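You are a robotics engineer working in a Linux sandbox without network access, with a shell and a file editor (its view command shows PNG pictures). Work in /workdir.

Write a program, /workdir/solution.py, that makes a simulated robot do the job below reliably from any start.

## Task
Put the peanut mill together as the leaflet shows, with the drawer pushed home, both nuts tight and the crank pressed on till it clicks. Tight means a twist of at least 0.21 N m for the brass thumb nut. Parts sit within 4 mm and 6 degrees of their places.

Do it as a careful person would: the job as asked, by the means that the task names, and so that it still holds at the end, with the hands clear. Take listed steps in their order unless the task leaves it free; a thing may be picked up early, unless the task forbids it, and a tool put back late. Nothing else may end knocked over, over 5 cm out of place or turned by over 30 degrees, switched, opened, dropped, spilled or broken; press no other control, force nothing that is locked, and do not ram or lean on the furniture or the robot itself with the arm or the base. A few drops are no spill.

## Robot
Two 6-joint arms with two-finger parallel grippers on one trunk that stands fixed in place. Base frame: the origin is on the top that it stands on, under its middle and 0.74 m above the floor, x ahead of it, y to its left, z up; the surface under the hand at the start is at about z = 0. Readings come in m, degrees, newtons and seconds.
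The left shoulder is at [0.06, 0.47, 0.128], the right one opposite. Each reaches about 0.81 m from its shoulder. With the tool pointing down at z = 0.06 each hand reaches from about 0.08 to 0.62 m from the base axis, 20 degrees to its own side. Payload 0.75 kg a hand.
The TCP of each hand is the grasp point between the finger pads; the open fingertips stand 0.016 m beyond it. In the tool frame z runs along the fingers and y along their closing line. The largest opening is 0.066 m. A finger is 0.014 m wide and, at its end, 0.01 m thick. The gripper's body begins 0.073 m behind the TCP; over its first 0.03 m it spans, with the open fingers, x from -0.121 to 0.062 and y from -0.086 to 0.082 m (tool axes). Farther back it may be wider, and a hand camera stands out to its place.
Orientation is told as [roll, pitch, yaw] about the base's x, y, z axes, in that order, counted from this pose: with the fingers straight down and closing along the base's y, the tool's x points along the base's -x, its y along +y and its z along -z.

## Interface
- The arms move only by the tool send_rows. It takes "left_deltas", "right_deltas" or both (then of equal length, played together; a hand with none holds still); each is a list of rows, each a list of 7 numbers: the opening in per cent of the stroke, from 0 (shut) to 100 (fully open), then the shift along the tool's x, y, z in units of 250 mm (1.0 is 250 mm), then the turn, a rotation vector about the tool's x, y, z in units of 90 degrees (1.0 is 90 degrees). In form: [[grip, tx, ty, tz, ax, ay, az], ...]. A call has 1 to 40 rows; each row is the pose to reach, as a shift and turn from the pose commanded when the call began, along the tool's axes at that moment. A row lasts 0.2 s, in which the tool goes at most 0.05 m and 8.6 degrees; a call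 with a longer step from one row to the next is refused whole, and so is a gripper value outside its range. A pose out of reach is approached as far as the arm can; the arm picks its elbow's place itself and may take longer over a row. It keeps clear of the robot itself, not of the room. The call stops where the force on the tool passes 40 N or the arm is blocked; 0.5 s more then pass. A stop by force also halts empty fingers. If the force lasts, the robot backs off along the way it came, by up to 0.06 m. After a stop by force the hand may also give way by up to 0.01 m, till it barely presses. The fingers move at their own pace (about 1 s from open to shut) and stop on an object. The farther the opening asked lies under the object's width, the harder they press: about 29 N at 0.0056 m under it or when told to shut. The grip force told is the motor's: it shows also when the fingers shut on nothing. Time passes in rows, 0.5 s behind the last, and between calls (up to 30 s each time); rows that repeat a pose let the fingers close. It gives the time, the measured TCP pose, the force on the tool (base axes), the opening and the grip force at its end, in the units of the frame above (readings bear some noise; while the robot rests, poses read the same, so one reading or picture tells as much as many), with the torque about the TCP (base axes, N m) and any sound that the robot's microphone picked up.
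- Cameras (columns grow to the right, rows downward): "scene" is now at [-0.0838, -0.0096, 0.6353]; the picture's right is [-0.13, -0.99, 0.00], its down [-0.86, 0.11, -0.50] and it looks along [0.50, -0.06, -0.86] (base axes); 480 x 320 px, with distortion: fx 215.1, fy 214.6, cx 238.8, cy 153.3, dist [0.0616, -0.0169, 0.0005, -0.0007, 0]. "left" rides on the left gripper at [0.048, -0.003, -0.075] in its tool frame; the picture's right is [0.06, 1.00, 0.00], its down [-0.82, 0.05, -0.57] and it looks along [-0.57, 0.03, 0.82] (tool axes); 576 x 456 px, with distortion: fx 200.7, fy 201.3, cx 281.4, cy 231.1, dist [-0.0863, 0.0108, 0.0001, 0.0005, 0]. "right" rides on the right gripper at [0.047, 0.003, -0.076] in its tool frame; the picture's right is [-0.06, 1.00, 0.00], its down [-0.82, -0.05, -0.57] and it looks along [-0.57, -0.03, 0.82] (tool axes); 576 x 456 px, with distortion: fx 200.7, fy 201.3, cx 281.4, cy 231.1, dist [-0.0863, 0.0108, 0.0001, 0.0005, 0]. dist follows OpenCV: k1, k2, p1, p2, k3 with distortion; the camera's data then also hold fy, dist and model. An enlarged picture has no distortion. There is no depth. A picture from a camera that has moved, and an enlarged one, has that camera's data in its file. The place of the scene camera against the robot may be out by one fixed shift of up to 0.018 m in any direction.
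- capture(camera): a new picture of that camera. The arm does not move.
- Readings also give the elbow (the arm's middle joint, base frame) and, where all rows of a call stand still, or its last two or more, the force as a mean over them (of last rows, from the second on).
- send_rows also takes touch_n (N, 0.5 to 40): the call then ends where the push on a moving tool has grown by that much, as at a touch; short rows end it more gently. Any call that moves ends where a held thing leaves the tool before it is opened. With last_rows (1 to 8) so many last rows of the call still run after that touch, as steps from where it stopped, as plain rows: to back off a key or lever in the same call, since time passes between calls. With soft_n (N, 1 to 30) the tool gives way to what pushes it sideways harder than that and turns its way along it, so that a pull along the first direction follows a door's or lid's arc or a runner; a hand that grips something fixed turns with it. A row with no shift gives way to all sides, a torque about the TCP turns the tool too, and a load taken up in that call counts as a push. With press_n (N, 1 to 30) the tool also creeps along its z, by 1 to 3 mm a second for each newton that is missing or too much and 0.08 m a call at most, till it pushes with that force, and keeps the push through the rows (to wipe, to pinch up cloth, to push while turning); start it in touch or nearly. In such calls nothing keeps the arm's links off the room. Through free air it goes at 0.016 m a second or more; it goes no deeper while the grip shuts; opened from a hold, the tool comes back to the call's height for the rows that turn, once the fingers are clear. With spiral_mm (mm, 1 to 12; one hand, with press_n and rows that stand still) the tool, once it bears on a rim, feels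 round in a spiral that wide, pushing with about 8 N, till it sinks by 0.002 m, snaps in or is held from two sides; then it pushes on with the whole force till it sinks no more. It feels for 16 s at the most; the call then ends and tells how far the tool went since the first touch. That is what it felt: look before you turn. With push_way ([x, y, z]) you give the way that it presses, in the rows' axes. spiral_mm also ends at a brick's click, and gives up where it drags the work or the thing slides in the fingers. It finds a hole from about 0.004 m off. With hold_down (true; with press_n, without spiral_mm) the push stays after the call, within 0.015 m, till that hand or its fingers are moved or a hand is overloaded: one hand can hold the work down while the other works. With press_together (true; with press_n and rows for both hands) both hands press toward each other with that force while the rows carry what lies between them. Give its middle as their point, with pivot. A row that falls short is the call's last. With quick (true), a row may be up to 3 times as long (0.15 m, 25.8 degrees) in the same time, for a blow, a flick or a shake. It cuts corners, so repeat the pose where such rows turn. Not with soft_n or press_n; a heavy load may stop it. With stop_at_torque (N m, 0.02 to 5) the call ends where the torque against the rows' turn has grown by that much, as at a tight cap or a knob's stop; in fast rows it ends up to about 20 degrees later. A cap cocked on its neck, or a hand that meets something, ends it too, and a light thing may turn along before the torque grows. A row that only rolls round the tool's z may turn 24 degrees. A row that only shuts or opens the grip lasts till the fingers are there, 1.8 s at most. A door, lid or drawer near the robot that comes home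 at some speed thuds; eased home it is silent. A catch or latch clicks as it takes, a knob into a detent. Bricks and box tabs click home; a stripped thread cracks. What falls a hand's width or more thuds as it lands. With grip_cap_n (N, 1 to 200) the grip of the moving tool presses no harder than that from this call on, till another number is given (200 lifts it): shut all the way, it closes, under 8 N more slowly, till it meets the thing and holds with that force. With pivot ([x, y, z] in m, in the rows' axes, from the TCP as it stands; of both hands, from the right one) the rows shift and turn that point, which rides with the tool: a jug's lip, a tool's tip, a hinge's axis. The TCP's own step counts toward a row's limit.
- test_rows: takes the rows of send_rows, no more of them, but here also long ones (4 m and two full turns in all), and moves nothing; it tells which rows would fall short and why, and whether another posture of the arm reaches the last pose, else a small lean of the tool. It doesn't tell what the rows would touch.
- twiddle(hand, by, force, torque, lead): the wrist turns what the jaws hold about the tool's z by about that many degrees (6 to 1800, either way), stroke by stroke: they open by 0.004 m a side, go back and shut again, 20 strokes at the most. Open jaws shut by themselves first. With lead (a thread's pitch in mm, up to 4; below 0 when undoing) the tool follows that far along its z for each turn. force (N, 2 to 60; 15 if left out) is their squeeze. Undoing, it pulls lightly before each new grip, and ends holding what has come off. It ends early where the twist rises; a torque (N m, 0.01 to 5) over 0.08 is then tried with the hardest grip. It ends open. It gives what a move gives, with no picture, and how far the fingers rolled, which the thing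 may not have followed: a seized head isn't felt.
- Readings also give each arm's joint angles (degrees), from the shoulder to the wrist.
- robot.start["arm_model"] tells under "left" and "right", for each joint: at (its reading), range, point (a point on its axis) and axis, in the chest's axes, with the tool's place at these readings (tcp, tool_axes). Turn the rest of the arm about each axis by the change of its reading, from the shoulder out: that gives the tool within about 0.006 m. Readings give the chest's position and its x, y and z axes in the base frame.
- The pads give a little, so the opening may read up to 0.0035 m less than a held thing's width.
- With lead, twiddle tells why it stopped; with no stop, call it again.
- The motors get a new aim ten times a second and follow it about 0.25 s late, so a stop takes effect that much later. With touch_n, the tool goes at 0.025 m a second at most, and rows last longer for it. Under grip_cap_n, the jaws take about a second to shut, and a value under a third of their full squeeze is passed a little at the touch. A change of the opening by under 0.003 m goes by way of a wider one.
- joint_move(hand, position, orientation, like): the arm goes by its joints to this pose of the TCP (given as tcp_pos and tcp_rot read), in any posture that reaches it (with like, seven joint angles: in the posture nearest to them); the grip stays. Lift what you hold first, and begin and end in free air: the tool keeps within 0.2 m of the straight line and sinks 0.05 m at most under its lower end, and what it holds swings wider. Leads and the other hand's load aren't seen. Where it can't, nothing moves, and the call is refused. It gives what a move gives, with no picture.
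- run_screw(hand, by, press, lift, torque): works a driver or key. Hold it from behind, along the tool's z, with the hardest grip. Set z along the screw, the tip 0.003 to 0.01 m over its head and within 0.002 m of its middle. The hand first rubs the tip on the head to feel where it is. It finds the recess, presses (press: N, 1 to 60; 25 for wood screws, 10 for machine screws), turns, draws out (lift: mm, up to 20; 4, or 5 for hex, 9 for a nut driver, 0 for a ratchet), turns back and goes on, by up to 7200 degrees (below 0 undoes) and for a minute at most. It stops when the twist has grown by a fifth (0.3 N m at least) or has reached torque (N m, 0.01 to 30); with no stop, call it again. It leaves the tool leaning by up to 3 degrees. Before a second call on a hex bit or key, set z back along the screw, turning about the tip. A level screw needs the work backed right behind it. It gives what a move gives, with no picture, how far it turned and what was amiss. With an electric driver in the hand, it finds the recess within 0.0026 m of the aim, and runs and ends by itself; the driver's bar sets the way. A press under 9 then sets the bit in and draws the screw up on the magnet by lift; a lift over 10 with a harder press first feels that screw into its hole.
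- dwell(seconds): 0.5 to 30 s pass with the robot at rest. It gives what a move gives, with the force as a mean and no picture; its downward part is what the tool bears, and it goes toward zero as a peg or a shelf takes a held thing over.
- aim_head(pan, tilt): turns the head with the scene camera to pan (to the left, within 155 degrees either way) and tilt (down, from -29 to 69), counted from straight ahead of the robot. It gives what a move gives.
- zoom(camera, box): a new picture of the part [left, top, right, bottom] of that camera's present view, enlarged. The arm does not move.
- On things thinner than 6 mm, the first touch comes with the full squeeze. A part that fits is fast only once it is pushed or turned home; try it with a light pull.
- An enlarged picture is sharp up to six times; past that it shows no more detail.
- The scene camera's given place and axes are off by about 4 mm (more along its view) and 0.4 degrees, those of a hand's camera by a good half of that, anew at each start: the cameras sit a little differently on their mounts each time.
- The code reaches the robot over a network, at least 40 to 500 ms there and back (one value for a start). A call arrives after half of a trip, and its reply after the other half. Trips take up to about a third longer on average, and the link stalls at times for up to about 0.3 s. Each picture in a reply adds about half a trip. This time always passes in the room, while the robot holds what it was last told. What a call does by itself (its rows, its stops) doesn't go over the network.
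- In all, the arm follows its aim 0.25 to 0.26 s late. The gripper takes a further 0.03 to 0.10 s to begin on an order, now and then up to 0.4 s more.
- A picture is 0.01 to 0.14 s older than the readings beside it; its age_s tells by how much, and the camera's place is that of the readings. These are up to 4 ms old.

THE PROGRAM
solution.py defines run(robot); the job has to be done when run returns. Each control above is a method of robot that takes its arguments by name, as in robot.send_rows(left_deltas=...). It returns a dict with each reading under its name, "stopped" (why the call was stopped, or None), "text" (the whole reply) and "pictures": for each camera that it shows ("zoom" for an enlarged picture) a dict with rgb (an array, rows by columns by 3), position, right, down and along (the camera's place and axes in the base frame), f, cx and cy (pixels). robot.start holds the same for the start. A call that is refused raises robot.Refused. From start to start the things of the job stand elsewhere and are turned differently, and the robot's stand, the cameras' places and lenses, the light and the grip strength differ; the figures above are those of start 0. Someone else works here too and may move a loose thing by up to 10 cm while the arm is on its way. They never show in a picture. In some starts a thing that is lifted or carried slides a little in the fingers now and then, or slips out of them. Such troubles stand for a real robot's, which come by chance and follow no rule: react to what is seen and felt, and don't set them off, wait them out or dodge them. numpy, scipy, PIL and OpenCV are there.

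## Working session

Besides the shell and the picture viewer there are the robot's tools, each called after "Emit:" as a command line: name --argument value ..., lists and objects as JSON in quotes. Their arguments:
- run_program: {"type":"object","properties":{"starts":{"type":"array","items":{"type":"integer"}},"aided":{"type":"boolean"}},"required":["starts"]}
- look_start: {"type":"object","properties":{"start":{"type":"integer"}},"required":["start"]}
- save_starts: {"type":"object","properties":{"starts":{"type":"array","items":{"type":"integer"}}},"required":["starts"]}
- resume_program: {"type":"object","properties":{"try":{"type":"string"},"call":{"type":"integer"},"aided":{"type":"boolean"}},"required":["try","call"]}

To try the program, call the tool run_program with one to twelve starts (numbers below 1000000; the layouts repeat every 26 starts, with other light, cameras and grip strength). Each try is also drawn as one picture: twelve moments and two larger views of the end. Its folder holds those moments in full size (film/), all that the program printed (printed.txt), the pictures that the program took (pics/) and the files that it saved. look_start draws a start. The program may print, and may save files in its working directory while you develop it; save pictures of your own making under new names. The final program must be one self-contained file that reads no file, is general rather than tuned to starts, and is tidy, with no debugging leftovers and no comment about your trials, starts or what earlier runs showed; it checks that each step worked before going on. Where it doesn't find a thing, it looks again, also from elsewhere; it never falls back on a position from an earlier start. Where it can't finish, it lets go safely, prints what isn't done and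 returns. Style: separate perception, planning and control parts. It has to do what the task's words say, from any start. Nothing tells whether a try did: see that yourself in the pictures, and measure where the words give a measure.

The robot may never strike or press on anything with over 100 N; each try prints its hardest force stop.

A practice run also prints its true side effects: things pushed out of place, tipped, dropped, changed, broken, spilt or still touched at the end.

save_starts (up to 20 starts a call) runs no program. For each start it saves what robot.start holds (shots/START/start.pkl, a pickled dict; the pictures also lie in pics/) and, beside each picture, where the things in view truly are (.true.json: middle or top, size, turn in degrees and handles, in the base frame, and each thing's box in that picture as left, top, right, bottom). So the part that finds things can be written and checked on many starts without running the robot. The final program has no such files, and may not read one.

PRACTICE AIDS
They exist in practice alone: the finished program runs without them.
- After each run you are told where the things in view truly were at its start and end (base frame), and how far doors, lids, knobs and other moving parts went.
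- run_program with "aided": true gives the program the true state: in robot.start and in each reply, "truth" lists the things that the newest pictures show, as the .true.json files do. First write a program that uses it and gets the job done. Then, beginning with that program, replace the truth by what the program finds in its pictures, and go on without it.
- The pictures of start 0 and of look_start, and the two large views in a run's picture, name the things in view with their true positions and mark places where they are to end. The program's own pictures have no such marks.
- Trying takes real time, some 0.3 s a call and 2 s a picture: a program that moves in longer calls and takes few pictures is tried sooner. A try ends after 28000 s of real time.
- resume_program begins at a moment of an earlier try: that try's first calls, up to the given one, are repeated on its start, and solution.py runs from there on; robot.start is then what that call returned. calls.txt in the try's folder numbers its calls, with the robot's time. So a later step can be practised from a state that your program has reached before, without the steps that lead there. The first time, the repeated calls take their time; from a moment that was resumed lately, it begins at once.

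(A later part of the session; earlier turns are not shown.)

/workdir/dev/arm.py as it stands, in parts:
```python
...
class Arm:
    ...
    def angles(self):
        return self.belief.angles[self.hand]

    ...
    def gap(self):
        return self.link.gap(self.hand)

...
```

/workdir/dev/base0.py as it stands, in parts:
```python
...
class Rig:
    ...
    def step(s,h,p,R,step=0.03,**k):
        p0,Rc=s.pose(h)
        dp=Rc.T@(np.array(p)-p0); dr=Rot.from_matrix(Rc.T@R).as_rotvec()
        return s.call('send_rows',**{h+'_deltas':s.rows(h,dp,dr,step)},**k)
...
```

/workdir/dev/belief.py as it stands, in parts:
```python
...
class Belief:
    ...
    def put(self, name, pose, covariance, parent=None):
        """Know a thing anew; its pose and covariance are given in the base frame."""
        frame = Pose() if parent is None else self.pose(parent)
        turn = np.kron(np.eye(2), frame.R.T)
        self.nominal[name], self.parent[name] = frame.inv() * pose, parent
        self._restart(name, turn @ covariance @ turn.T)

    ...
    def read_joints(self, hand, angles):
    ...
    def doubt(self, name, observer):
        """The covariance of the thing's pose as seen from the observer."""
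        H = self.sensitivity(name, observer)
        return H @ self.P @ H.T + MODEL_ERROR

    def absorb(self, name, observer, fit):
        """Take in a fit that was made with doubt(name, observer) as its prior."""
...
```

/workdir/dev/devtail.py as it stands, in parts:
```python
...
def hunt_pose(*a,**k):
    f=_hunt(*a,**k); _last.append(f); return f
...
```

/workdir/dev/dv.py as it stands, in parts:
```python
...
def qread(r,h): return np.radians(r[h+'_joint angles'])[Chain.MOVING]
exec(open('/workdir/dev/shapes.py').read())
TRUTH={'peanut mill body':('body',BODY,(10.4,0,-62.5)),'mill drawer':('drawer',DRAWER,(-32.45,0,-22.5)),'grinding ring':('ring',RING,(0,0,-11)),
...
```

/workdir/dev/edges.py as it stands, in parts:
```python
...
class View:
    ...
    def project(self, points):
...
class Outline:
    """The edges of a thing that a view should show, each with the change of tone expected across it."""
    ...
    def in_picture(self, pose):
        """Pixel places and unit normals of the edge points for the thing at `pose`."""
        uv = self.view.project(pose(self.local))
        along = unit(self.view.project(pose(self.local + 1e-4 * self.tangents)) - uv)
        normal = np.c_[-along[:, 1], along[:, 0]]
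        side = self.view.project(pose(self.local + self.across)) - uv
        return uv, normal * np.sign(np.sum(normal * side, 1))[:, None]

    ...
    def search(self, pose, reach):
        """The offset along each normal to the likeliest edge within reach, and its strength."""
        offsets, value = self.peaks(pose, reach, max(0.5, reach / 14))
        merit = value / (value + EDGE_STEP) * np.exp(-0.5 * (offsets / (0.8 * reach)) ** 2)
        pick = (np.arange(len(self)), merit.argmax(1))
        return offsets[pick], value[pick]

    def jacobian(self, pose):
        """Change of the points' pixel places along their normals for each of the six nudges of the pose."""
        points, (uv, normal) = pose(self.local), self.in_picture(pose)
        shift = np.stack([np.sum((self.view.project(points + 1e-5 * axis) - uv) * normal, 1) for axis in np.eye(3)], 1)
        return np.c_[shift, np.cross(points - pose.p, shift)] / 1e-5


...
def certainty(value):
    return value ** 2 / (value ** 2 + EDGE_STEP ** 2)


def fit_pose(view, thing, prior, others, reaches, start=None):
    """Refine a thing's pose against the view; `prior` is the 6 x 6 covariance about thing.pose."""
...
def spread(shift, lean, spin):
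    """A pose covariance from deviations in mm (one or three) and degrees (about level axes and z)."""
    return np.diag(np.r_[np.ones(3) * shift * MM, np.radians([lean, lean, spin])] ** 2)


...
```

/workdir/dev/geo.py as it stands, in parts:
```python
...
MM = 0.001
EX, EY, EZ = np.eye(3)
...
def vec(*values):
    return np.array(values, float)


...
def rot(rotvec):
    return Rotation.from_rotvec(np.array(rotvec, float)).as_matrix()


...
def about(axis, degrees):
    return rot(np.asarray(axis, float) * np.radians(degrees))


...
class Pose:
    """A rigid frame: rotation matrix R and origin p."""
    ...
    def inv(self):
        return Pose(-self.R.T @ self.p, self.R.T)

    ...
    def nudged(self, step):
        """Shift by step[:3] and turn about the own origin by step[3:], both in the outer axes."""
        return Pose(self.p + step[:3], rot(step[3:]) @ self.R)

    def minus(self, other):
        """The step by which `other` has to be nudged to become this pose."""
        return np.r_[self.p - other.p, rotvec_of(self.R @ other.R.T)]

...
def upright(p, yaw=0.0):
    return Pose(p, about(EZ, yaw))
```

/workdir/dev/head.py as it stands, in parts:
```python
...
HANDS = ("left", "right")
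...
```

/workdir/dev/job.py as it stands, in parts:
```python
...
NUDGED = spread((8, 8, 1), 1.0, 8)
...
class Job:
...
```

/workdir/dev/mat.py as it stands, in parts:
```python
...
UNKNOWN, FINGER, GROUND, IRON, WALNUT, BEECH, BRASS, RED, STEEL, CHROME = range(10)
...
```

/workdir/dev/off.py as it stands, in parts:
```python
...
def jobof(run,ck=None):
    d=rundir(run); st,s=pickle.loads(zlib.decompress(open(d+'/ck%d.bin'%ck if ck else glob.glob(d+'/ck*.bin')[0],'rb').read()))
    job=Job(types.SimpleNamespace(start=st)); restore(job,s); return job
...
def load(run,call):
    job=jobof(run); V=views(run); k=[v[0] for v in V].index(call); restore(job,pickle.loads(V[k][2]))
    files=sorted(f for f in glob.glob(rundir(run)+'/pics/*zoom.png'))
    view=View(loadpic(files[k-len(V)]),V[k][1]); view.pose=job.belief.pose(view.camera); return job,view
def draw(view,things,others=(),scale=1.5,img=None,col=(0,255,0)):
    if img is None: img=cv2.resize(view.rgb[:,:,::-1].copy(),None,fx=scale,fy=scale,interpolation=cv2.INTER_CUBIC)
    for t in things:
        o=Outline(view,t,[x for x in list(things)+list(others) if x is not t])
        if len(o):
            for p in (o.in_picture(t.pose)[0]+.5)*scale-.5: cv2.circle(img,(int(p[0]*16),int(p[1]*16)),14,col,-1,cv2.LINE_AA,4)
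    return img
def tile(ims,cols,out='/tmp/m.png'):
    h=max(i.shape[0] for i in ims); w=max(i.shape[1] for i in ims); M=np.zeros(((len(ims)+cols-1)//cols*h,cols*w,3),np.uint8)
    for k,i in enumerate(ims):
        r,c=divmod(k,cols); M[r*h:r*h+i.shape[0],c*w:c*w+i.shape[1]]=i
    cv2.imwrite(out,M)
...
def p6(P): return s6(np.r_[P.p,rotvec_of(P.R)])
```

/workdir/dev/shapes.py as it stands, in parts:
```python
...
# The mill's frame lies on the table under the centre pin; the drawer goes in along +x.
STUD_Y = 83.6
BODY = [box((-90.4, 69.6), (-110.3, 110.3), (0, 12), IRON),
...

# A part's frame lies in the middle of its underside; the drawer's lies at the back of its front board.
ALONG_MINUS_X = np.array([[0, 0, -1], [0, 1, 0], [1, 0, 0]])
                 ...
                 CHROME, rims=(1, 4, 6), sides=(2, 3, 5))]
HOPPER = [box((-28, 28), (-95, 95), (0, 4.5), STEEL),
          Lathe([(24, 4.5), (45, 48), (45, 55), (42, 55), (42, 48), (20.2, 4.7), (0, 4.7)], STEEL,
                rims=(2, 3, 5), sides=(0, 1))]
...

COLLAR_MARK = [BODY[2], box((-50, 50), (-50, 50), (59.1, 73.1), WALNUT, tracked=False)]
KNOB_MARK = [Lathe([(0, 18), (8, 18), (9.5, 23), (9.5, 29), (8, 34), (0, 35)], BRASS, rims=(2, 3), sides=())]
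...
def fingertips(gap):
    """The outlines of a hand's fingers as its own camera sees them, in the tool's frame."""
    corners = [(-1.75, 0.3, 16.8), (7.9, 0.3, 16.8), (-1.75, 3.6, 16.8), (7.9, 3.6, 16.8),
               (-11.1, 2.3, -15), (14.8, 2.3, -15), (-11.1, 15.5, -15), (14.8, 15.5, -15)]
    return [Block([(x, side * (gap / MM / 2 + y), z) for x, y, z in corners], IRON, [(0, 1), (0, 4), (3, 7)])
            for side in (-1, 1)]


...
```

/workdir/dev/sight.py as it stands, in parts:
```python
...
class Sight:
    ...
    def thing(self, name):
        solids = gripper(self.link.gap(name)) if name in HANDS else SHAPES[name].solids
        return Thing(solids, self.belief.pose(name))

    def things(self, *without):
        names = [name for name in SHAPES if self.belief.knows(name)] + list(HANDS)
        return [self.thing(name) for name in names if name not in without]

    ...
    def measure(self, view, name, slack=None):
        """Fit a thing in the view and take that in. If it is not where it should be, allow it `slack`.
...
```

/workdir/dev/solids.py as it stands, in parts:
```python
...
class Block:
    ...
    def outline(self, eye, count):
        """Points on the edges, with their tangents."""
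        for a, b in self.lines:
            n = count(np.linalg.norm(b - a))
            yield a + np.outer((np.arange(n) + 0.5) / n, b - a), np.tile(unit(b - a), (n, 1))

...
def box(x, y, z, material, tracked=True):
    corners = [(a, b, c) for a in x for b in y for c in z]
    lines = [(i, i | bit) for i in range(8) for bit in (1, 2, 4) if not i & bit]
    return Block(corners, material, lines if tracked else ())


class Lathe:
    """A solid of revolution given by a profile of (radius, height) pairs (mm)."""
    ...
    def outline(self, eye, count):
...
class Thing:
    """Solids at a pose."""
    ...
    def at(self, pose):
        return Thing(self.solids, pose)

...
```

View /tmp/m.png

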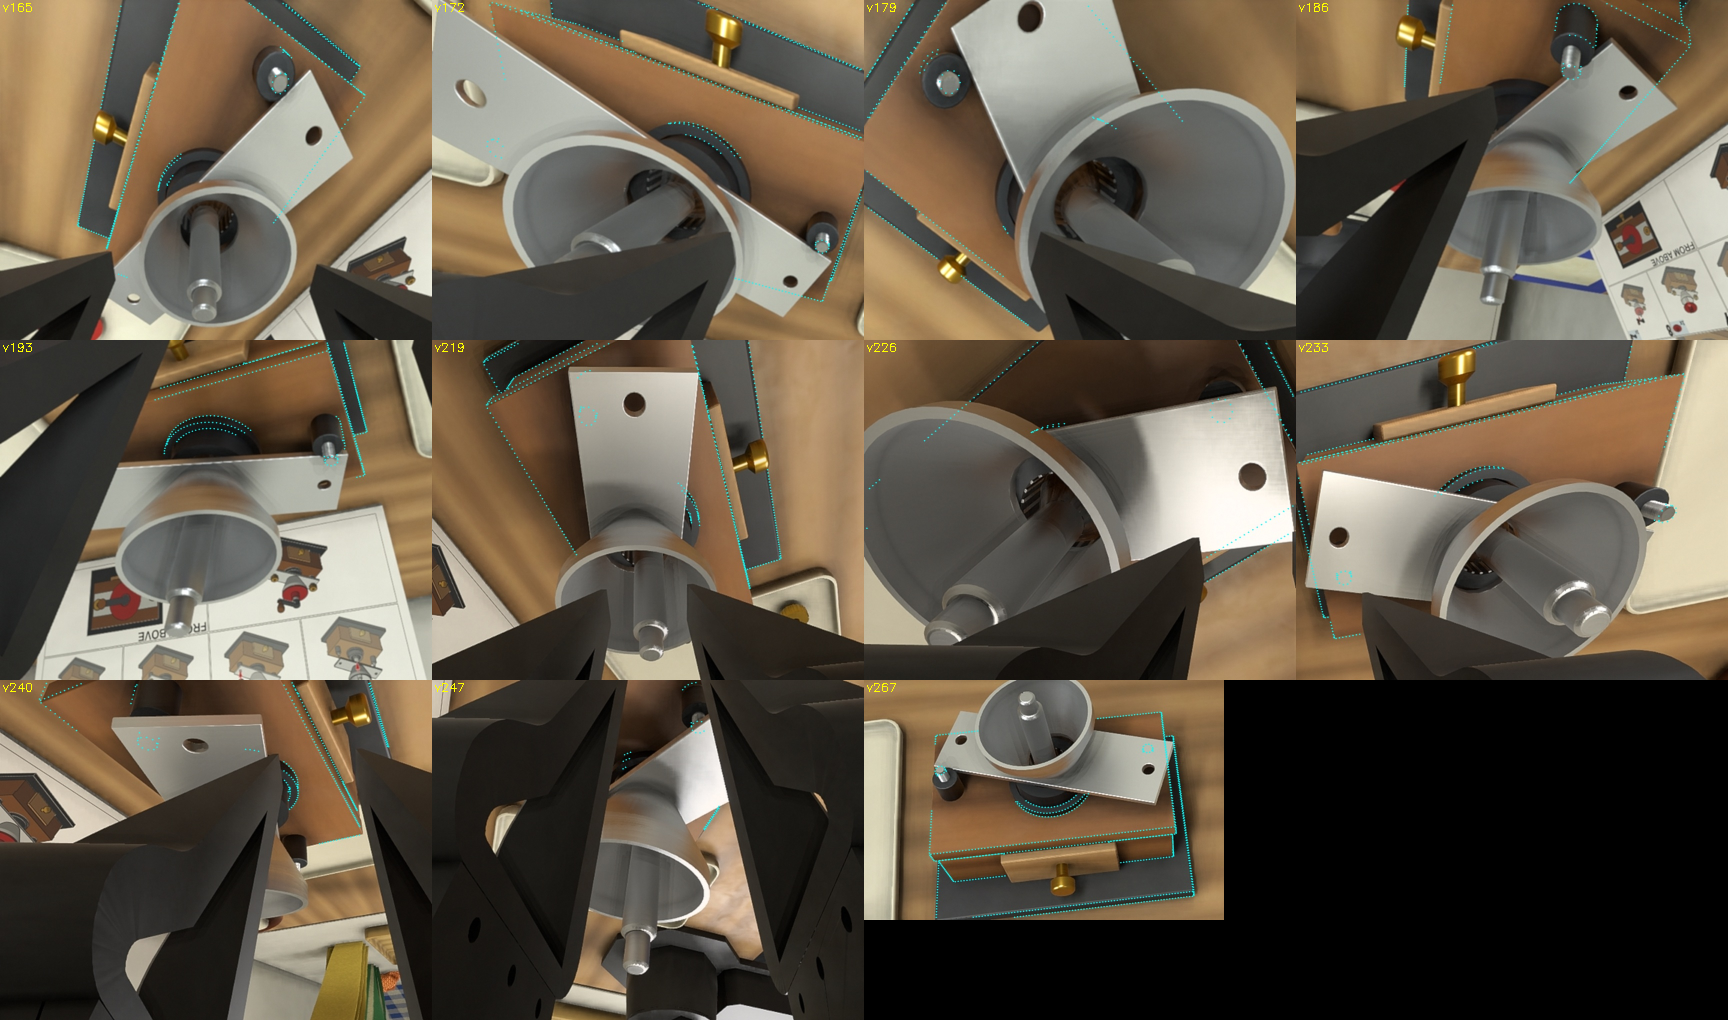

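```bash
cd /workdir/dev; cat > bundle.py <<'EOF'
from off import *
def gen(solids, eye, counts):
    it=iter(counts); return np.concatenate([p for s in solids for p,_ in s.outline(eye, lambda l: next(it))])
def bundle(make, dims, free, groups, reaches=(6,5,4,3,3,2,2), sig=3.0):
    """groups: dicts(view,pose,others)"""
    dims=dict(dims); nf=len(free); d0=np.array([dims[k] for k in free],float)
    for reach in reaches:
        rows=[];offs=[];ws=[]; solids=make(dims); pert=[make({**dims,k:dims[k]+0.02}) for k in free]
        for gi,g in enumerate(groups):
            pose,v=g['pose'],g['view']; o=Outline(v,Thing(solids,pose),g['others'])
            if len(o)<3: continue
            found,val=o.search(pose,reach); uv,n=o.in_picture(pose)
            eye=pose.inv()(v.pose.p); pixel=max(np.linalg.norm(pose.p-v.pose.p),0.06)/v.f[0]; counts=[]; sp=np.clip(2.5*MM/pixel,2.5,6.0)
            def cnt(l): counts.append(int(np.clip(l/(pixel*sp),3,90))); return counts[-1]
            [p for s in solids for p in s.outline(eye,cnt)]
            J=np.zeros((len(o),nf+6*len(groups)))
            for j,ps in enumerate(pert):
                try: J[:,j]=np.sum((v.project(pose(gen(ps,eye,counts)[o.index]))-uv)*n,1)/0.02
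                except Exception: pass
            J[:,:nf][np.abs(J[:,:nf])>50]=0
            J[:,nf+6*gi:nf+6*gi+6]=o.jacobian(pose)
            rows.append(J);offs.append(found);ws.append(o.weight*certainty(val))
        J,offs,ws=map(np.concatenate,(rows,offs,ws)); step=np.zeros(J.shape[1])
        K=np.diag(np.r_[np.ones(nf)/sig**2,np.tile([1/.01**2]*3+[1/.05**2]*3,len(groups))])
        drift=np.r_[np.array([dims[k] for k in free])-d0,np.zeros(6*len(groups))]
        for sc in (1,.6,.4,.3,.3,.3,.3):
            w=ws/(1+((offs-J@step)/max(reach*sc,.7))**2)**2/2.0**2
            H=(J.T*w)@J+K; step=np.linalg.solve(H,J.T@(w*offs)-K@drift)
        for j,k in enumerate(free): dims[k]+=step[j]
        for gi,g in enumerate(groups): g['pose']=g['pose'].nudged(step[nf+6*gi:nf+6*gi+6])
        sup=np.sum(ws*(np.abs(offs-J@step)<1.3))/len(ws)
    sd=np.sqrt(np.diag(np.linalg.inv(H)))
    print('support %.2f'%sup, ', '.join('%s=%.2f(%.2f)'%(k,dims[k],sd[j]) for j,k in enumerate(free)))
    return dims
def group(run,call,name,slack=None,start=None,first=()):
    job,view=load(run,call); s=job.sight
    for n in first: s.measure(view,n,NUDGED)
    view.pose=job.belief.pose(view.camera); th=s.thing(name)
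    if start is not None: th=th.at(job.belief.pose('body')*start)
    f=hunt_pose(view,th,job.belief.doubt(name,view.camera)+(spread(1,1,1) if slack is None else slack),s.things(name))
    print(run,call,name,'%.2f'%f.support,f.count,p6(job.belief.pose('body').inv()*f.pose))
    return dict(view=view,pose=f.pose,others=s.things(name),support=f.support,job=job)
EOF
cat > /tmp/t.py <<'EOF'
import sys; sys.path.insert(0,"/workdir/dev"); from bundle import *
def make(d):
    S=[box((-d['w'],d['w']),(-95,95),(0,d['t']),STEEL),
       Lathe([(d['r0'],d['t']),(d['r1'],d['z1']),(d['r1'],d['z2']),(d['r2'],d['z2']),(d['r2'],d['z1']),(d['r3'],d['z3']),(0,d['z3'])],STEEL,rims=(2,3,5),sides=(0,1))]
    return S+[Lathe([(d['hr'],d['t']),(d['hr'],d['t']+.1),(0,d['t']+.1)],UNKNOWN,(0,s*d['hy'],0),rims=(1,),sides=()) for s in(-1,1)]
G=[group(13,c,'hopper',spread(4,4,4),Pose(vec(7,-3,100)*MM,about(EZ,-22)),('body',)) for c in (165,172,179,186,193,219,226,233,267)]
G+=[group(12,c,'hopper',spread(3,3,3),None,('body',)) for c in (114,118,126,127,133,134,156)]
G=[g for g in G if g['support']>.55]
dims=dict(w=28,t=4.5,r0=24,r1=45,z1=48,z2=55,r2=42,r3=20.2,z3=4.7,hr=5,hy=83.6)
dims=bundle(make,dims,list(dims),G)
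for g in G: print(p6(g['job'].belief.pose('body').inv()*g['pose']))
tile([draw(g['view'],[Thing(make(dims),g['pose'])],g['others'],1.3) for g in (G[1],G[2],G[5],G[-1])],2)
EOF
python3 /tmp/t.py
```

```text
13 165 hopper 0.75 398 [  5.3  -4.1 102.2] [ -8.1   0.8 -21.6]
13 172 hopper 0.74 348 [  4.9  -4.6 103. ] [ -8.1   0.8 -21.6]
13 179 hopper 0.83 233 [  5.9  -4.5 103.1] [ -8.2   0.6 -21.3]
13 186 hopper 0.78 287 [  5.1  -2.6 101.5] [ -7.7   0.4 -21.5]
13 193 hopper 0.83 371 [  4.3  -4.9 101.2] [ -7.9   0.9 -21.5]
13 219 hopper 0.76 278 [  5.5  -7.3 102.4] [ -7.5   1.1 -21.4]
13 226 hopper 0.68 313 [  5.7  -6.2 100.5] [ -7.4   1.1 -21.6]
13 233 hopper 0.76 309 [  5.1  -7.2 102. ] [ -7.5   0.9 -21.6]
13 267 hopper 0.82 486 [  3.4  -6.4 104.8] [ -7.1   1.1 -21.2]
12 114 hopper 0.85 335 [  21.4 -294.3    2.6] [ 0.4 -0.3  2.4]
12 118 hopper 0.85 327 [  21.5 -296.1    3.1] [ 0.1 -0.4  2.2]
12 126 hopper 0.81 261 [  3.9  -0.9 200.4] [-0.6 -0.2 -0.8]
12 127 hopper 0.87 127 [  2.8  -1.2 201.2] [-0.2 -0.2  0.8]
12 133 hopper 0.76 253 [  1.9   1.5 112.3] [ 0.2 -1.1 -1.3]
12 134 hopper 0.88 163 [  0.4   3.  112.6] [ 0.7 -0.9 -0.9]
12 156 hopper 0.88 262 [-1.3 -1.8 98.1] [ 0.2 -0.5 -0.2]
support 0.62 w=27.94(0.04), t=4.27(0.22), r0=23.07(0.39), r1=44.99(0.07), z1=44.59(0.48), z2=54.72(0.23), r2=41.92(0.07), r3=20.23(0.12), z3=4.13(0.37), hr=4.86(0.07), hy=82.05(0.11)
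[  5.3  -4.1 102.5] [ -8.1   0.7 -21.5]
[  4.8  -4.5 103.4] [ -8.1   0.8 -21.7]
[  5.8  -4.4 103.5] [ -8.4   0.6 -21.3]
[  4.9  -2.3 102. ] [ -7.7   0.4 -21.5]
[  3.8  -4.6 101.7] [ -8.    1.  -21.6]
[  5.5  -7.6 103. ] [ -7.6   1.  -21.5]
[  5.8  -6.3 100.8] [ -7.4   1.1 -21.6]
[  5.1  -7.2 102.4] [ -7.6   0.9 -21.6]
[  1.9  -6.8 107.2] [ -7.3   1.2 -21.3]
[  21.5 -294.3    2.9] [ 0.5 -0.4  2.3]
[  21.4 -296.1    3.4] [ 0.2 -0.3  2.7]
[  3.9  -0.9 200.7] [-0.6 -0.2 -0.8]
[ -0.3  -1.7 205.8] [-2.  -0.8 -0.4]
[  2.    1.5 112.6] [ 0.2 -1.2 -1.3]
[ -2.3   1.7 117.1] [ 0.5 -0.7 -1. ]
[-1.3 -1.8 98.4] [ 0.2 -0.4 -0.1]
```

```bash
cd /workdir/dev; python3 - <<'EOF'
s=open('shapes.py').read()
a=s.index('HOPPER = [box'); b=s.index('COVER = ')
s=s[:a]+'''HOPPER = [box((-28, 28), (-95, 95), (0, 4), STEEL),
          Lathe([(23.1, 4), (45, 44.8), (45, 54.8), (42, 54.8), (42, 44.8), (20.2, 4.1), (0, 4.1)], STEEL,
                rims=(2, 3, 5), sides=(0, 1))]
HOPPER += [Lathe([(4.9, 4), (4.9, 4.1), (0, 4.1)], UNKNOWN, (0, side * 82, 0), rims=(1,), sides=())
           for side in (-1, 1)]
'''+s[b:]
open('shapes.py','w').write(s)
EOF
cat > /tmp/t.py <<'EOF'
import sys; sys.path.insert(0,"/workdir/dev"); from bundle import *
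def make(d):
    S=[box((d['cx']-80,d['cx']+80),(-110,110),(0,d['hb']),IRON),
       box((d['tx0'],d['tx1']),(-d['ty'],d['ty']),(d['tz0'],d['tz']),WALNUT)]
    for s in(-1,1):
        S.append(box((d['lx0'],d['lx1']),(s*d['ly0'],s*d['ly1']),(d['hb'],d['tz0']),WALNUT))
        S.append(Lathe([(d['pr'],d['tb']),(d['pr'],d['pz']),(0,d['pz'])],IRON,(0,s*d['py'],0)))
        S.append(Lathe([(d['sr'],d['pz']),(d['sr'],d['sz1']),(d['sr2'],d['sz']),(0,d['sz'])],CHROME,(0,s*d['sy'],0),rims=(1,2),sides=(0,)))
    S.append(Lathe([(d['ro'],d['tb']),(d['ro'],d['rz']),(d['ri'],d['rz']),(d['ri'],d['tb'])],IRON))
    S.append(Lathe([(d['pin'],d['tb']),(d['pin'],d['top1']),(d['pin2'],d['top']),(0,d['top'])],CHROME,rims=(1,2),sides=(0,)))
    return S
dims=dict(cx=-10.4,hb=12,tx0=-56.1,tx1=57.6,ty=99.6,tz=73.1,tb=73.1,tz0=59.1,lx0=-56.1,lx1=56,ly0=43.3,ly1=96.5,pr=10,pz=95.5,py=83.6,sy=83.6,sr=4,sz1=108,sr2=2.5,sz=109.5,ro=34.6,ri=29.35,rz=80.2,pin=4,top1=123,pin2=2,top=125)
G=[]
for c in (165,172,179,186,193,219,233,240,267):
    g=group(13,c,'hopper',spread(4,4,4),Pose(vec(5,-5,102)*MM,about(EZ,-21.5)@about(EX,-8)),('body',)); job=g['job']; v=g['view']
    oth=job.sight.things('body','hopper')+[Thing(HOPPER,g['pose'])]
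    f=hunt_pose(v,job.sight.thing('body'),spread(2,1,1),oth); print('  body',f.support); G.append(dict(view=v,pose=f.pose,others=oth))
G+=[group(7,c,'body',None,None,f) for c,f in ((5,('left',)),(48,()),(21,()))]
G+=[group(12,c,'body',None,None,f) for c,f in ((51,('right',)),(61,()),(62,()),(76,()),(88,()),(111,()))]
pickle.dump([(g['view'].rgb,g['view'].pose.p,g['view'].pose.R,g['view'].f,g['view'].centre) for g in G],open('/tmp/g.pkl','wb'))
dims=bundle(make,dims,list(dims),G,reaches=(8,6,5,4,3,3,2,2))
def crop(g,pt,r=45):
    im=draw(g['view'],[Thing(make(dims),g['pose'])],g['others'],3); u=(g['view'].project(g['pose'](vec(*pt)*MM))*3).astype(int); im=cv2.copyMakeBorder(im,300,300,300,300,0); u=np.clip(u,-100,1700)
    return im[u[1]+300-3*r:u[1]+300+3*r,u[0]+300-3*r:u[0]+300+3*r]
tile([crop(G[0],(0,82,100)),crop(G[2],(0,82,100)),crop(G[3],(0,82,100)),crop(G[4],(0,82,100)),crop(G[1],(0,-82,100)),crop(G[6],(0,82,100)),crop(G[12],(0,-82,100)),crop(G[15],(0,82,100)),crop(G[15],(0,0,120)),crop(G[9],(0,82,100))],5)
EOF
python3 /tmp/t.py | cut -c1-700
```

```text
13 165 hopper 0.80 398 [  5.4  -4.1 102.5] [ -8.1   0.7 -21.6]
  body 0.8380498048234677
13 172 hopper 0.80 337 [  5.6  -4.3 103.2] [ -8.2   0.8 -21.4]
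  body 0.6941287605351197
13 179 hopper 0.84 239 [  6.2  -3.3 103.5] [ -8.9   0.6 -21.2]
  body 0.8009231124558405
13 186 hopper 0.86 289 [  5.   -2.5 101.9] [ -7.7   0.3 -21.6]
  body 0.8258559866926232
13 193 hopper 0.89 369 [  4.1  -4.7 101.6] [ -7.9   0.9 -21.6]
  body 0.8190499091015432
13 219 hopper 0.81 276 [  5.5  -7.6 102.8] [ -7.6   1.  -21.5]
  body 0.9320076416053051
13 233 hopper 0.86 287 [  5.1  -7.2 102.3] [ -7.6   0.9 -21.6]
  body 0.7195172348850402
13 240 hopper 0.82 169 [  5.   -7.6 101.7] [ -7.6   0.9 -21.4]
  body 0.8998737721167903
13 267 hopper 0.87 480 [  2.7  -6.6 106.1] [ -7.1   1.1 -21.2]
  body 0.7823201219033821
7 5 body 0.83 930 [-1.   3.6 -2.1] [0.8 0.5 5.4]
7 48 body 0.80 636 [ 0.1  1.2 -1. ] [-0.9  0.3  0. ]
7 21 body 0.81 814 [ 0.1  0.1 -0.8] [-0.1  0.1  0.2]
12 51 body 0.79 881 [-9.9  2.3 -1.5] [-0.4  1.7  0.8]
12 61 body 0.78 345 [-0.1 -0.5  0.5] [ 0.  -0.2  0.1]
12 62 body 0.83 967 [ 0.3  0.1 -0.4] [ 0.1  0.1 -0. ]
12 76 body 0.88 408 [ 0.2  0.1 -0.2] [-0.1 -0.  -0.1]
12 88 body 0.86 307 [-0.1 -0.4 -0.9] [-0.2  0.1 -0.1]
12 111 body 0.85 411 [0.2 0.1 0.1] [-0.2  0.2  0. ]
support 0.72 cx=-10.08(0.17), hb=11.64(0.37), tx0=-55.35(0.09), tx1=57.20(0.15), ty=98.68(0.09), tz=72.47(0.38), tb=72.93(0.39), tz0=59.26(0.41), lx0=-54.82(0.17), lx1=54.66(0.49), ly0=43.08(0.63), ly1=96.56(0.14), pr=9.89(0.05), pz=94.77(0.42), py=82.57(0.12), sy=82.62(0.15), sr=3.95(0.08), sz1=107.18(0.55), sr2=2.93(0.18), sz=108.97(0.51), ro=34.17(0.07), ri=28.94(0.09), rz=79.76(0.39), pin=4.06(0.06), top1=122.07(0.51), pin2=1.88(0.38), top=124.29(0.56)
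```

View /tmp/m.png

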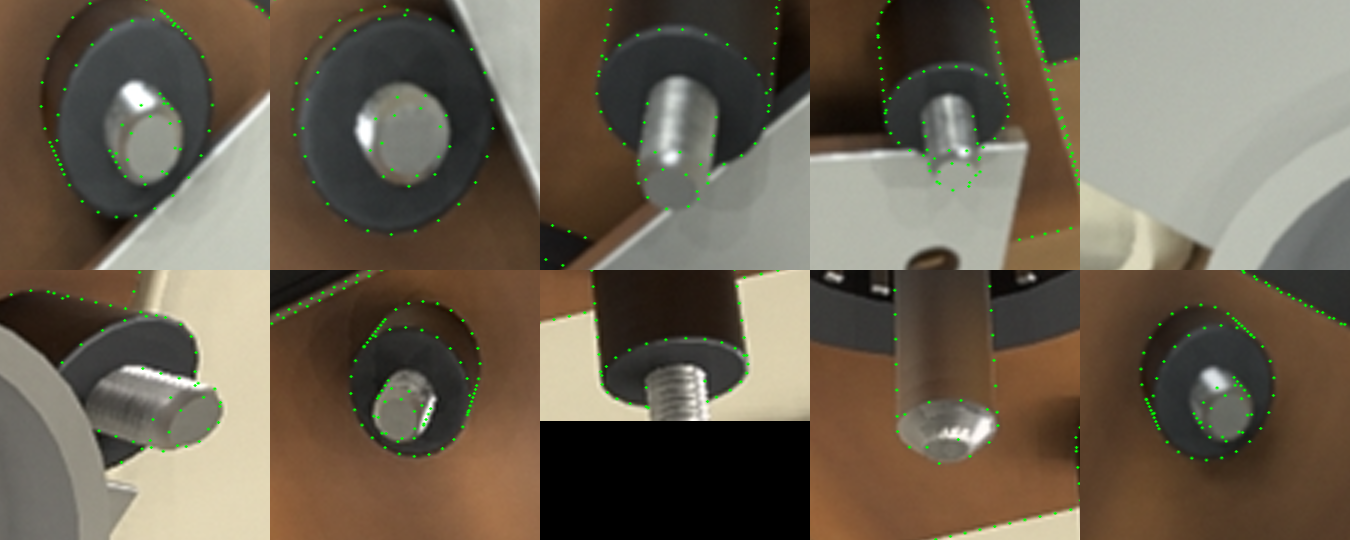

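```bash
cd /workdir/dev; python3 - <<'EOF'
s=open('/tmp/t.py').read()
s=s.replace("box((d['cx']-80,d['cx']+80),(-110,110),(0,d['hb']),IRON)","box((d['bx0'],d['bx1']),(-d['by'],d['by']),(d['bz0'],d['hb']),IRON)")
s=s.replace("dims=dict(cx=-10.4,","dims=dict(bx0=-90,bx1=69.6,by=110,bz0=0,")
s=s.replace("dims=bundle(make,dims,list(dims),G,reaches=(8,6,5,4,3,3,2,2))","""dims.update(py=82,sy=82,pz=96,ty=98,tx0=-55,tx1=56.8,tz=73.8,tb=74,tz0=60,lx0=-54.5,lx1=54.5,ly1=96,ro=34,ri=28.8,rz=81,sz1=108.5,sz=110,sr2=2.9,top1=123,hb=13,bz0=1.5,by=109.3,bx0=-89.5,bx1=69.4)
dims=bundle(make,dims,[k for k in dims if k not in('py','sy','pz')],G,reaches=(10,8,6,5,4,3,3,2,2))
for g in G[:9]:
    f=hunt_pose(g['view'],Thing(HOPPER,g['others'][-1].pose),spread(2,1,1),g['others'][:-1]); print(p6(g['pose'].inv()*f.pose))
""")
s=s[:s.index('def crop')]
open('/tmp/t.py','w').write(s)
EOF
python3 /tmp/t.py | tail -10 | cut -c1-700
```

```text
support 0.73 bx0=-89.36(0.17), bx1=69.10(0.42), by=109.35(0.15), bz0=2.13(0.47), hb=13.28(0.33), tx0=-54.98(0.09), tx1=56.92(0.17), ty=98.04(0.10), tz=73.79(0.21), tb=74.30(0.21), tz0=60.82(0.28), lx0=-54.10(0.17), lx1=54.30(0.49), ly0=42.03(0.61), ly1=95.98(0.17), pr=9.82(0.05), sr=3.95(0.09), sz1=107.87(0.47), sr2=2.96(0.18), sz=110.05(0.38), ro=33.95(0.06), ri=28.75(0.09), rz=81.09(0.21), pin=4.03(0.06), top1=123.06(0.41), pin2=1.90(0.36), top=125.28(0.46)
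[  6.4  -5.7 100.4] [ -8.    1.  -21.5]
[  6.   -5.6 101.3] [ -7.9   0.6 -21.5]
[  6.5  -5.6 100.9] [ -8.2   1.  -21.4]
[  6.3  -5.7 100.7] [ -7.7   1.  -21.7]
[  6.4  -5.8 100.5] [ -7.8   0.8 -21.5]
[  6.3  -5.7 100.4] [ -8.1   0.9 -21.6]
[  6.4  -6.  100.7] [ -7.6   0.5 -21.7]
[  6.3  -6.2 100.7] [ -7.6   0.9 -21.4]
[  6.8  -5.6 100.1] [ -7.6   1.4 -21.3]
```

```bash
cd /workdir/dev; python3 - <<'EOF'
s=open('shapes.py').read()
a=s.index('STUD_Y = '); b=s.index("# A part's frame")
s=s[:a]+'''STUD_Y = 82.0
BODY = [box((-89.4, 69.2), (-109.4, 109.4), (2, 13.3), IRON),
        box((-55, 56.9), (-98, 98), (60.8, 73.8), WALNUT),
        Lathe([(34, 74.2), (34, 81.1), (28.8, 81.1), (28.8, 74.2)], IRON),
        Lathe([(4, 74), (4, 123), (2, 125.2), (0, 125.2)], CHROME, rims=(1,), sides=(0,))]
for side in (-1, 1):
    BODY += [box((-54.1, 54.3), (side * 42, side * 96), (13.3, 60.8), WALNUT),
             Lathe([(9.85, 74.2), (9.85, 96), (0, 96)], IRON, (0, side * STUD_Y, 0)),
             Lathe([(4, 96), (4, 108), (3, 110), (0, 110)], CHROME, (0, side * STUD_Y, 0), rims=(1, 2), sides=(0,))]

'''+s[b:]
s=s.replace("box((-50, 50), (-50, 50), (59.1, 73.1), WALNUT, tracked=False)","box((-50, 50), (-50, 50), (60.8, 73.8), WALNUT, tracked=False)")
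open('shapes.py','w').write(s)
EOF
cat > /tmp/t.py <<'EOF'
import sys; sys.path.insert(0,"/workdir/dev"); from bundle import *
J=Job(jobof(7).link.robot); B=J.belief
B.put('body',upright((0.233,0.069,0),0),spread((3,3,.3),.1,1))
seq=[(7,c) for c in (5,48)]+[(12,c) for c in (51,61,62,76,88,111,123,133,156)]+[(13,c) for c in (165,172,179,186,193,219,233,240,267)]
keep={}
for run,c in seq:
    job,v=load(run,c); old=job.belief.pose('body'); oth=job.sight.things('body',*(['hopper'] if run==13 else []))
    if run==13: oth.append(Thing(HOPPER,old*Pose(vec(6.3,-5.7,100.5)*MM,rot(np.radians([-7.8,.9,-21.5])))))
    f=hunt_pose(v,Thing(BODY,old),job.belief.doubt('body',v.camera)+spread(3,1,1),oth)
    rel=v.pose.inv()*f.pose
    for h in HANDS: B.read_joints(h,job.belief.angles[h])
    cam=B.pose(v.camera); T=cam*v.pose.inv(); oth=[t.at(T*t.pose) for t in oth]; v.pose=cam
    g=fit_pose(v,Thing(BODY,B.pose('body')),B.doubt('body',v.camera),oth,(3,2,2),cam*rel); d=g.pose.minus(B.pose('body')); B.absorb('body',v.camera,g)
    print(run,c,v.camera,'%.2f %.2f'%(f.support,g.support),s6(d)); keep[run,c]=(v,job)
for h in HANDS:
    sl=B.slots[h+' camera']; print(h,'mount',s6(B.x[sl]),'sd',s6(np.sqrt(np.diag(B.P)[sl])),'old',s6(job.belief.x[job.belief.slots[h+' camera']]),np.degrees(B.x[B.slots[h+' offsets']]))
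for key,h in (((7,5),'left'),((12,51),'right')):
    v,job=keep[key]; v.pose=B.pose(h).inv()*B.pose(h+' camera')
    f=hunt_pose(v,Thing(fingertips(job.link.gap(h)),Pose()),spread((3,3,3),.1,.1),[]); print(h,'fingers',f.support,p6(f.pose),s6(np.sqrt(np.diag(f.covariance))))
    f=hunt_pose(v,Thing(fingertips(job.link.gap(h)),Pose()),spread((3,3,.01),.1,.1),[]); print(h,'fingers',f.support,p6(f.pose))
EOF
python3 /tmp/t.py
```

```text
7 5 left camera 0.86 0.85 [ 3.   5.6 -3.7] [0.3 0.2 5. ]
7 48 left camera 0.90 0.90 [-3.1 -1.5 -1.4] [-0.2  0.1  0.1]
12 51 right camera 0.80 0.80 [-3.8 -1.9 -2. ] [ 0.   1.7 -0.1]
12 61 right camera 0.78 0.78 [1.5 0.5 1.4] [-0.  -0.4  0. ]
12 62 scene camera 0.89 0.88 [ 2.1 -4.2  4.6] [ 0.1 -0.3 -0.2]
12 76 right camera 0.89 0.89 [ 0.2 -0.2  0.3] [-0.1 -0.  -0. ]
12 88 right camera 0.87 0.87 [-0.1  0.2  0.2] [0. 0. 0.]
12 111 right camera 0.91 0.91 [ 0.3 -0.1  0.4] [-0.  0.  0.]
12 123 right camera 0.92 0.61 [-0.2 -3.8 -1.7] [-0.3  0.1  0. ]
12 133 right camera 0.92 0.93 [0.1 1.9 0.6] [ 0.3 -0.1  0. ]
12 156 right camera 0.82 0.82 [-0.   0.1  0.2] [ 0. -0. -0.]
13 165 left camera 0.83 0.84 [-0.2 -0.4  0.3] [-0.1  0.  -0.1]
13 172 left camera 0.83 0.70 [-1.   0.2 -0.2] [0.  0.3 0. ]
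13 179 left camera 0.72 0.72 [1.  0.3 0.1] [ 0.  -0.1 -0.1]
13 186 left camera 0.82 0.82 [ 1.  -1.2  0.5] [-0.1  0.   0.1]
13 193 left camera 0.86 0.86 [-0.5  1.2 -0.4] [0.1 0.1 0. ]
13 219 right camera 0.91 0.94 [0.9 0.  0.1] [ 0.   0.1 -0.1]
13 233 right camera 0.77 0.77 [-1.4 -1.3 -0. ] [-0.1  0.3  0. ]
13 240 right camera 0.90 0.90 [-0.1  0.2  0.3] [ 0.  -0.   0.1]
13 267 scene camera 0.84 0.83 [ 0.1  0.  -0. ] [ 0. -0.  0.]
left mount [-2.4 -0.9 -1.4] [ 0.1 -0.2  0. ] sd [0.5 0.5 1.5] [0.1 0.1 0.2] old [-3.1 -0.6 -3. ] [ 0.2 -0.2 -0. ] [-0.14 -0.03 -0.32  0.18  0.04 -5.35]
right mount [ 1.9 -0.3 -1. ] [-0.  -0.1  0. ] sd [0.7 0.7 1.3] [0.1 0.1 0.2] old [ 1.8  0.  -2.1] [ 0.  -0.1  0. ] [ 0.81  0.06 -0.07 -1.68 -0.43  1.3 ]
left fingers 0.968760932068078 [ 0.8 -0.1  1.6] [-0. -0.  0.] [0.2 0.2 0.6] [0.1 0.1 0.1]
left fingers 0.713165017276791 [ 1.4 -0.6 -0. ] [-0.  0.  0.]
right fingers 0.9969589911508011 [ 0.1 -0.2  1.1] [-0. -0.  0.] [0.2 0.1 0.5] [0.1 0.1 0.1]
right fingers 0.7353007479610466 [ 0.5 -0.5  0. ] [ 0. -0. -0.]
```

```bash
cd /workdir; ls; ls dev; wc -l dev/*.py; ls runs
```

```text
dev
mont.py
pics
runs
shots
solution.py
start0
arm.py
base0.py
belief.py
build.py
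bundle.py
cal_body.py
cal_dr.py
cal_fing.py
cal_parts.py
calib.py
devtail.py
dv.py
edges.py
geo.py
head.py
job.py
kin.py
link.py
mat.py
off.py
parts.py
plan.py
search.py
shapes.py
sight.py
solids.py
t_search.py
   130 dev/arm.py
    36 dev/base0.py
   100 dev/belief.py
    13 dev/build.py
    42 dev/bundle.py
    27 dev/cal_body.py
    34 dev/cal_dr.py
    47 dev/cal_fing.py
    42 dev/cal_parts.py
    43 dev/calib.py
   104 dev/devtail.py
    56 dev/dv.py
   252 dev/edges.py
    76 dev/geo.py
    20 dev/head.py
   198 dev/job.py
    62 dev/kin.py
    30 dev/link.py
    43 dev/mat.py
    35 dev/off.py
    82 dev/parts.py
    89 dev/plan.py
    75 dev/search.py
    87 dev/shapes.py
    80 dev/sight.py
   138 dev/solids.py
    15 dev/t_search.py
  1956 total
002_start0
003_start0
004_start0
005_start0
006_start1
006_start10
006_start11
006_start12
006_start2
006_start3
006_start4
006_start5
006_start6
006_start7
006_start8
006_start9
007_start0
008_start0
009_start0
010_start0
011_start0
012_start0
013_start0
```

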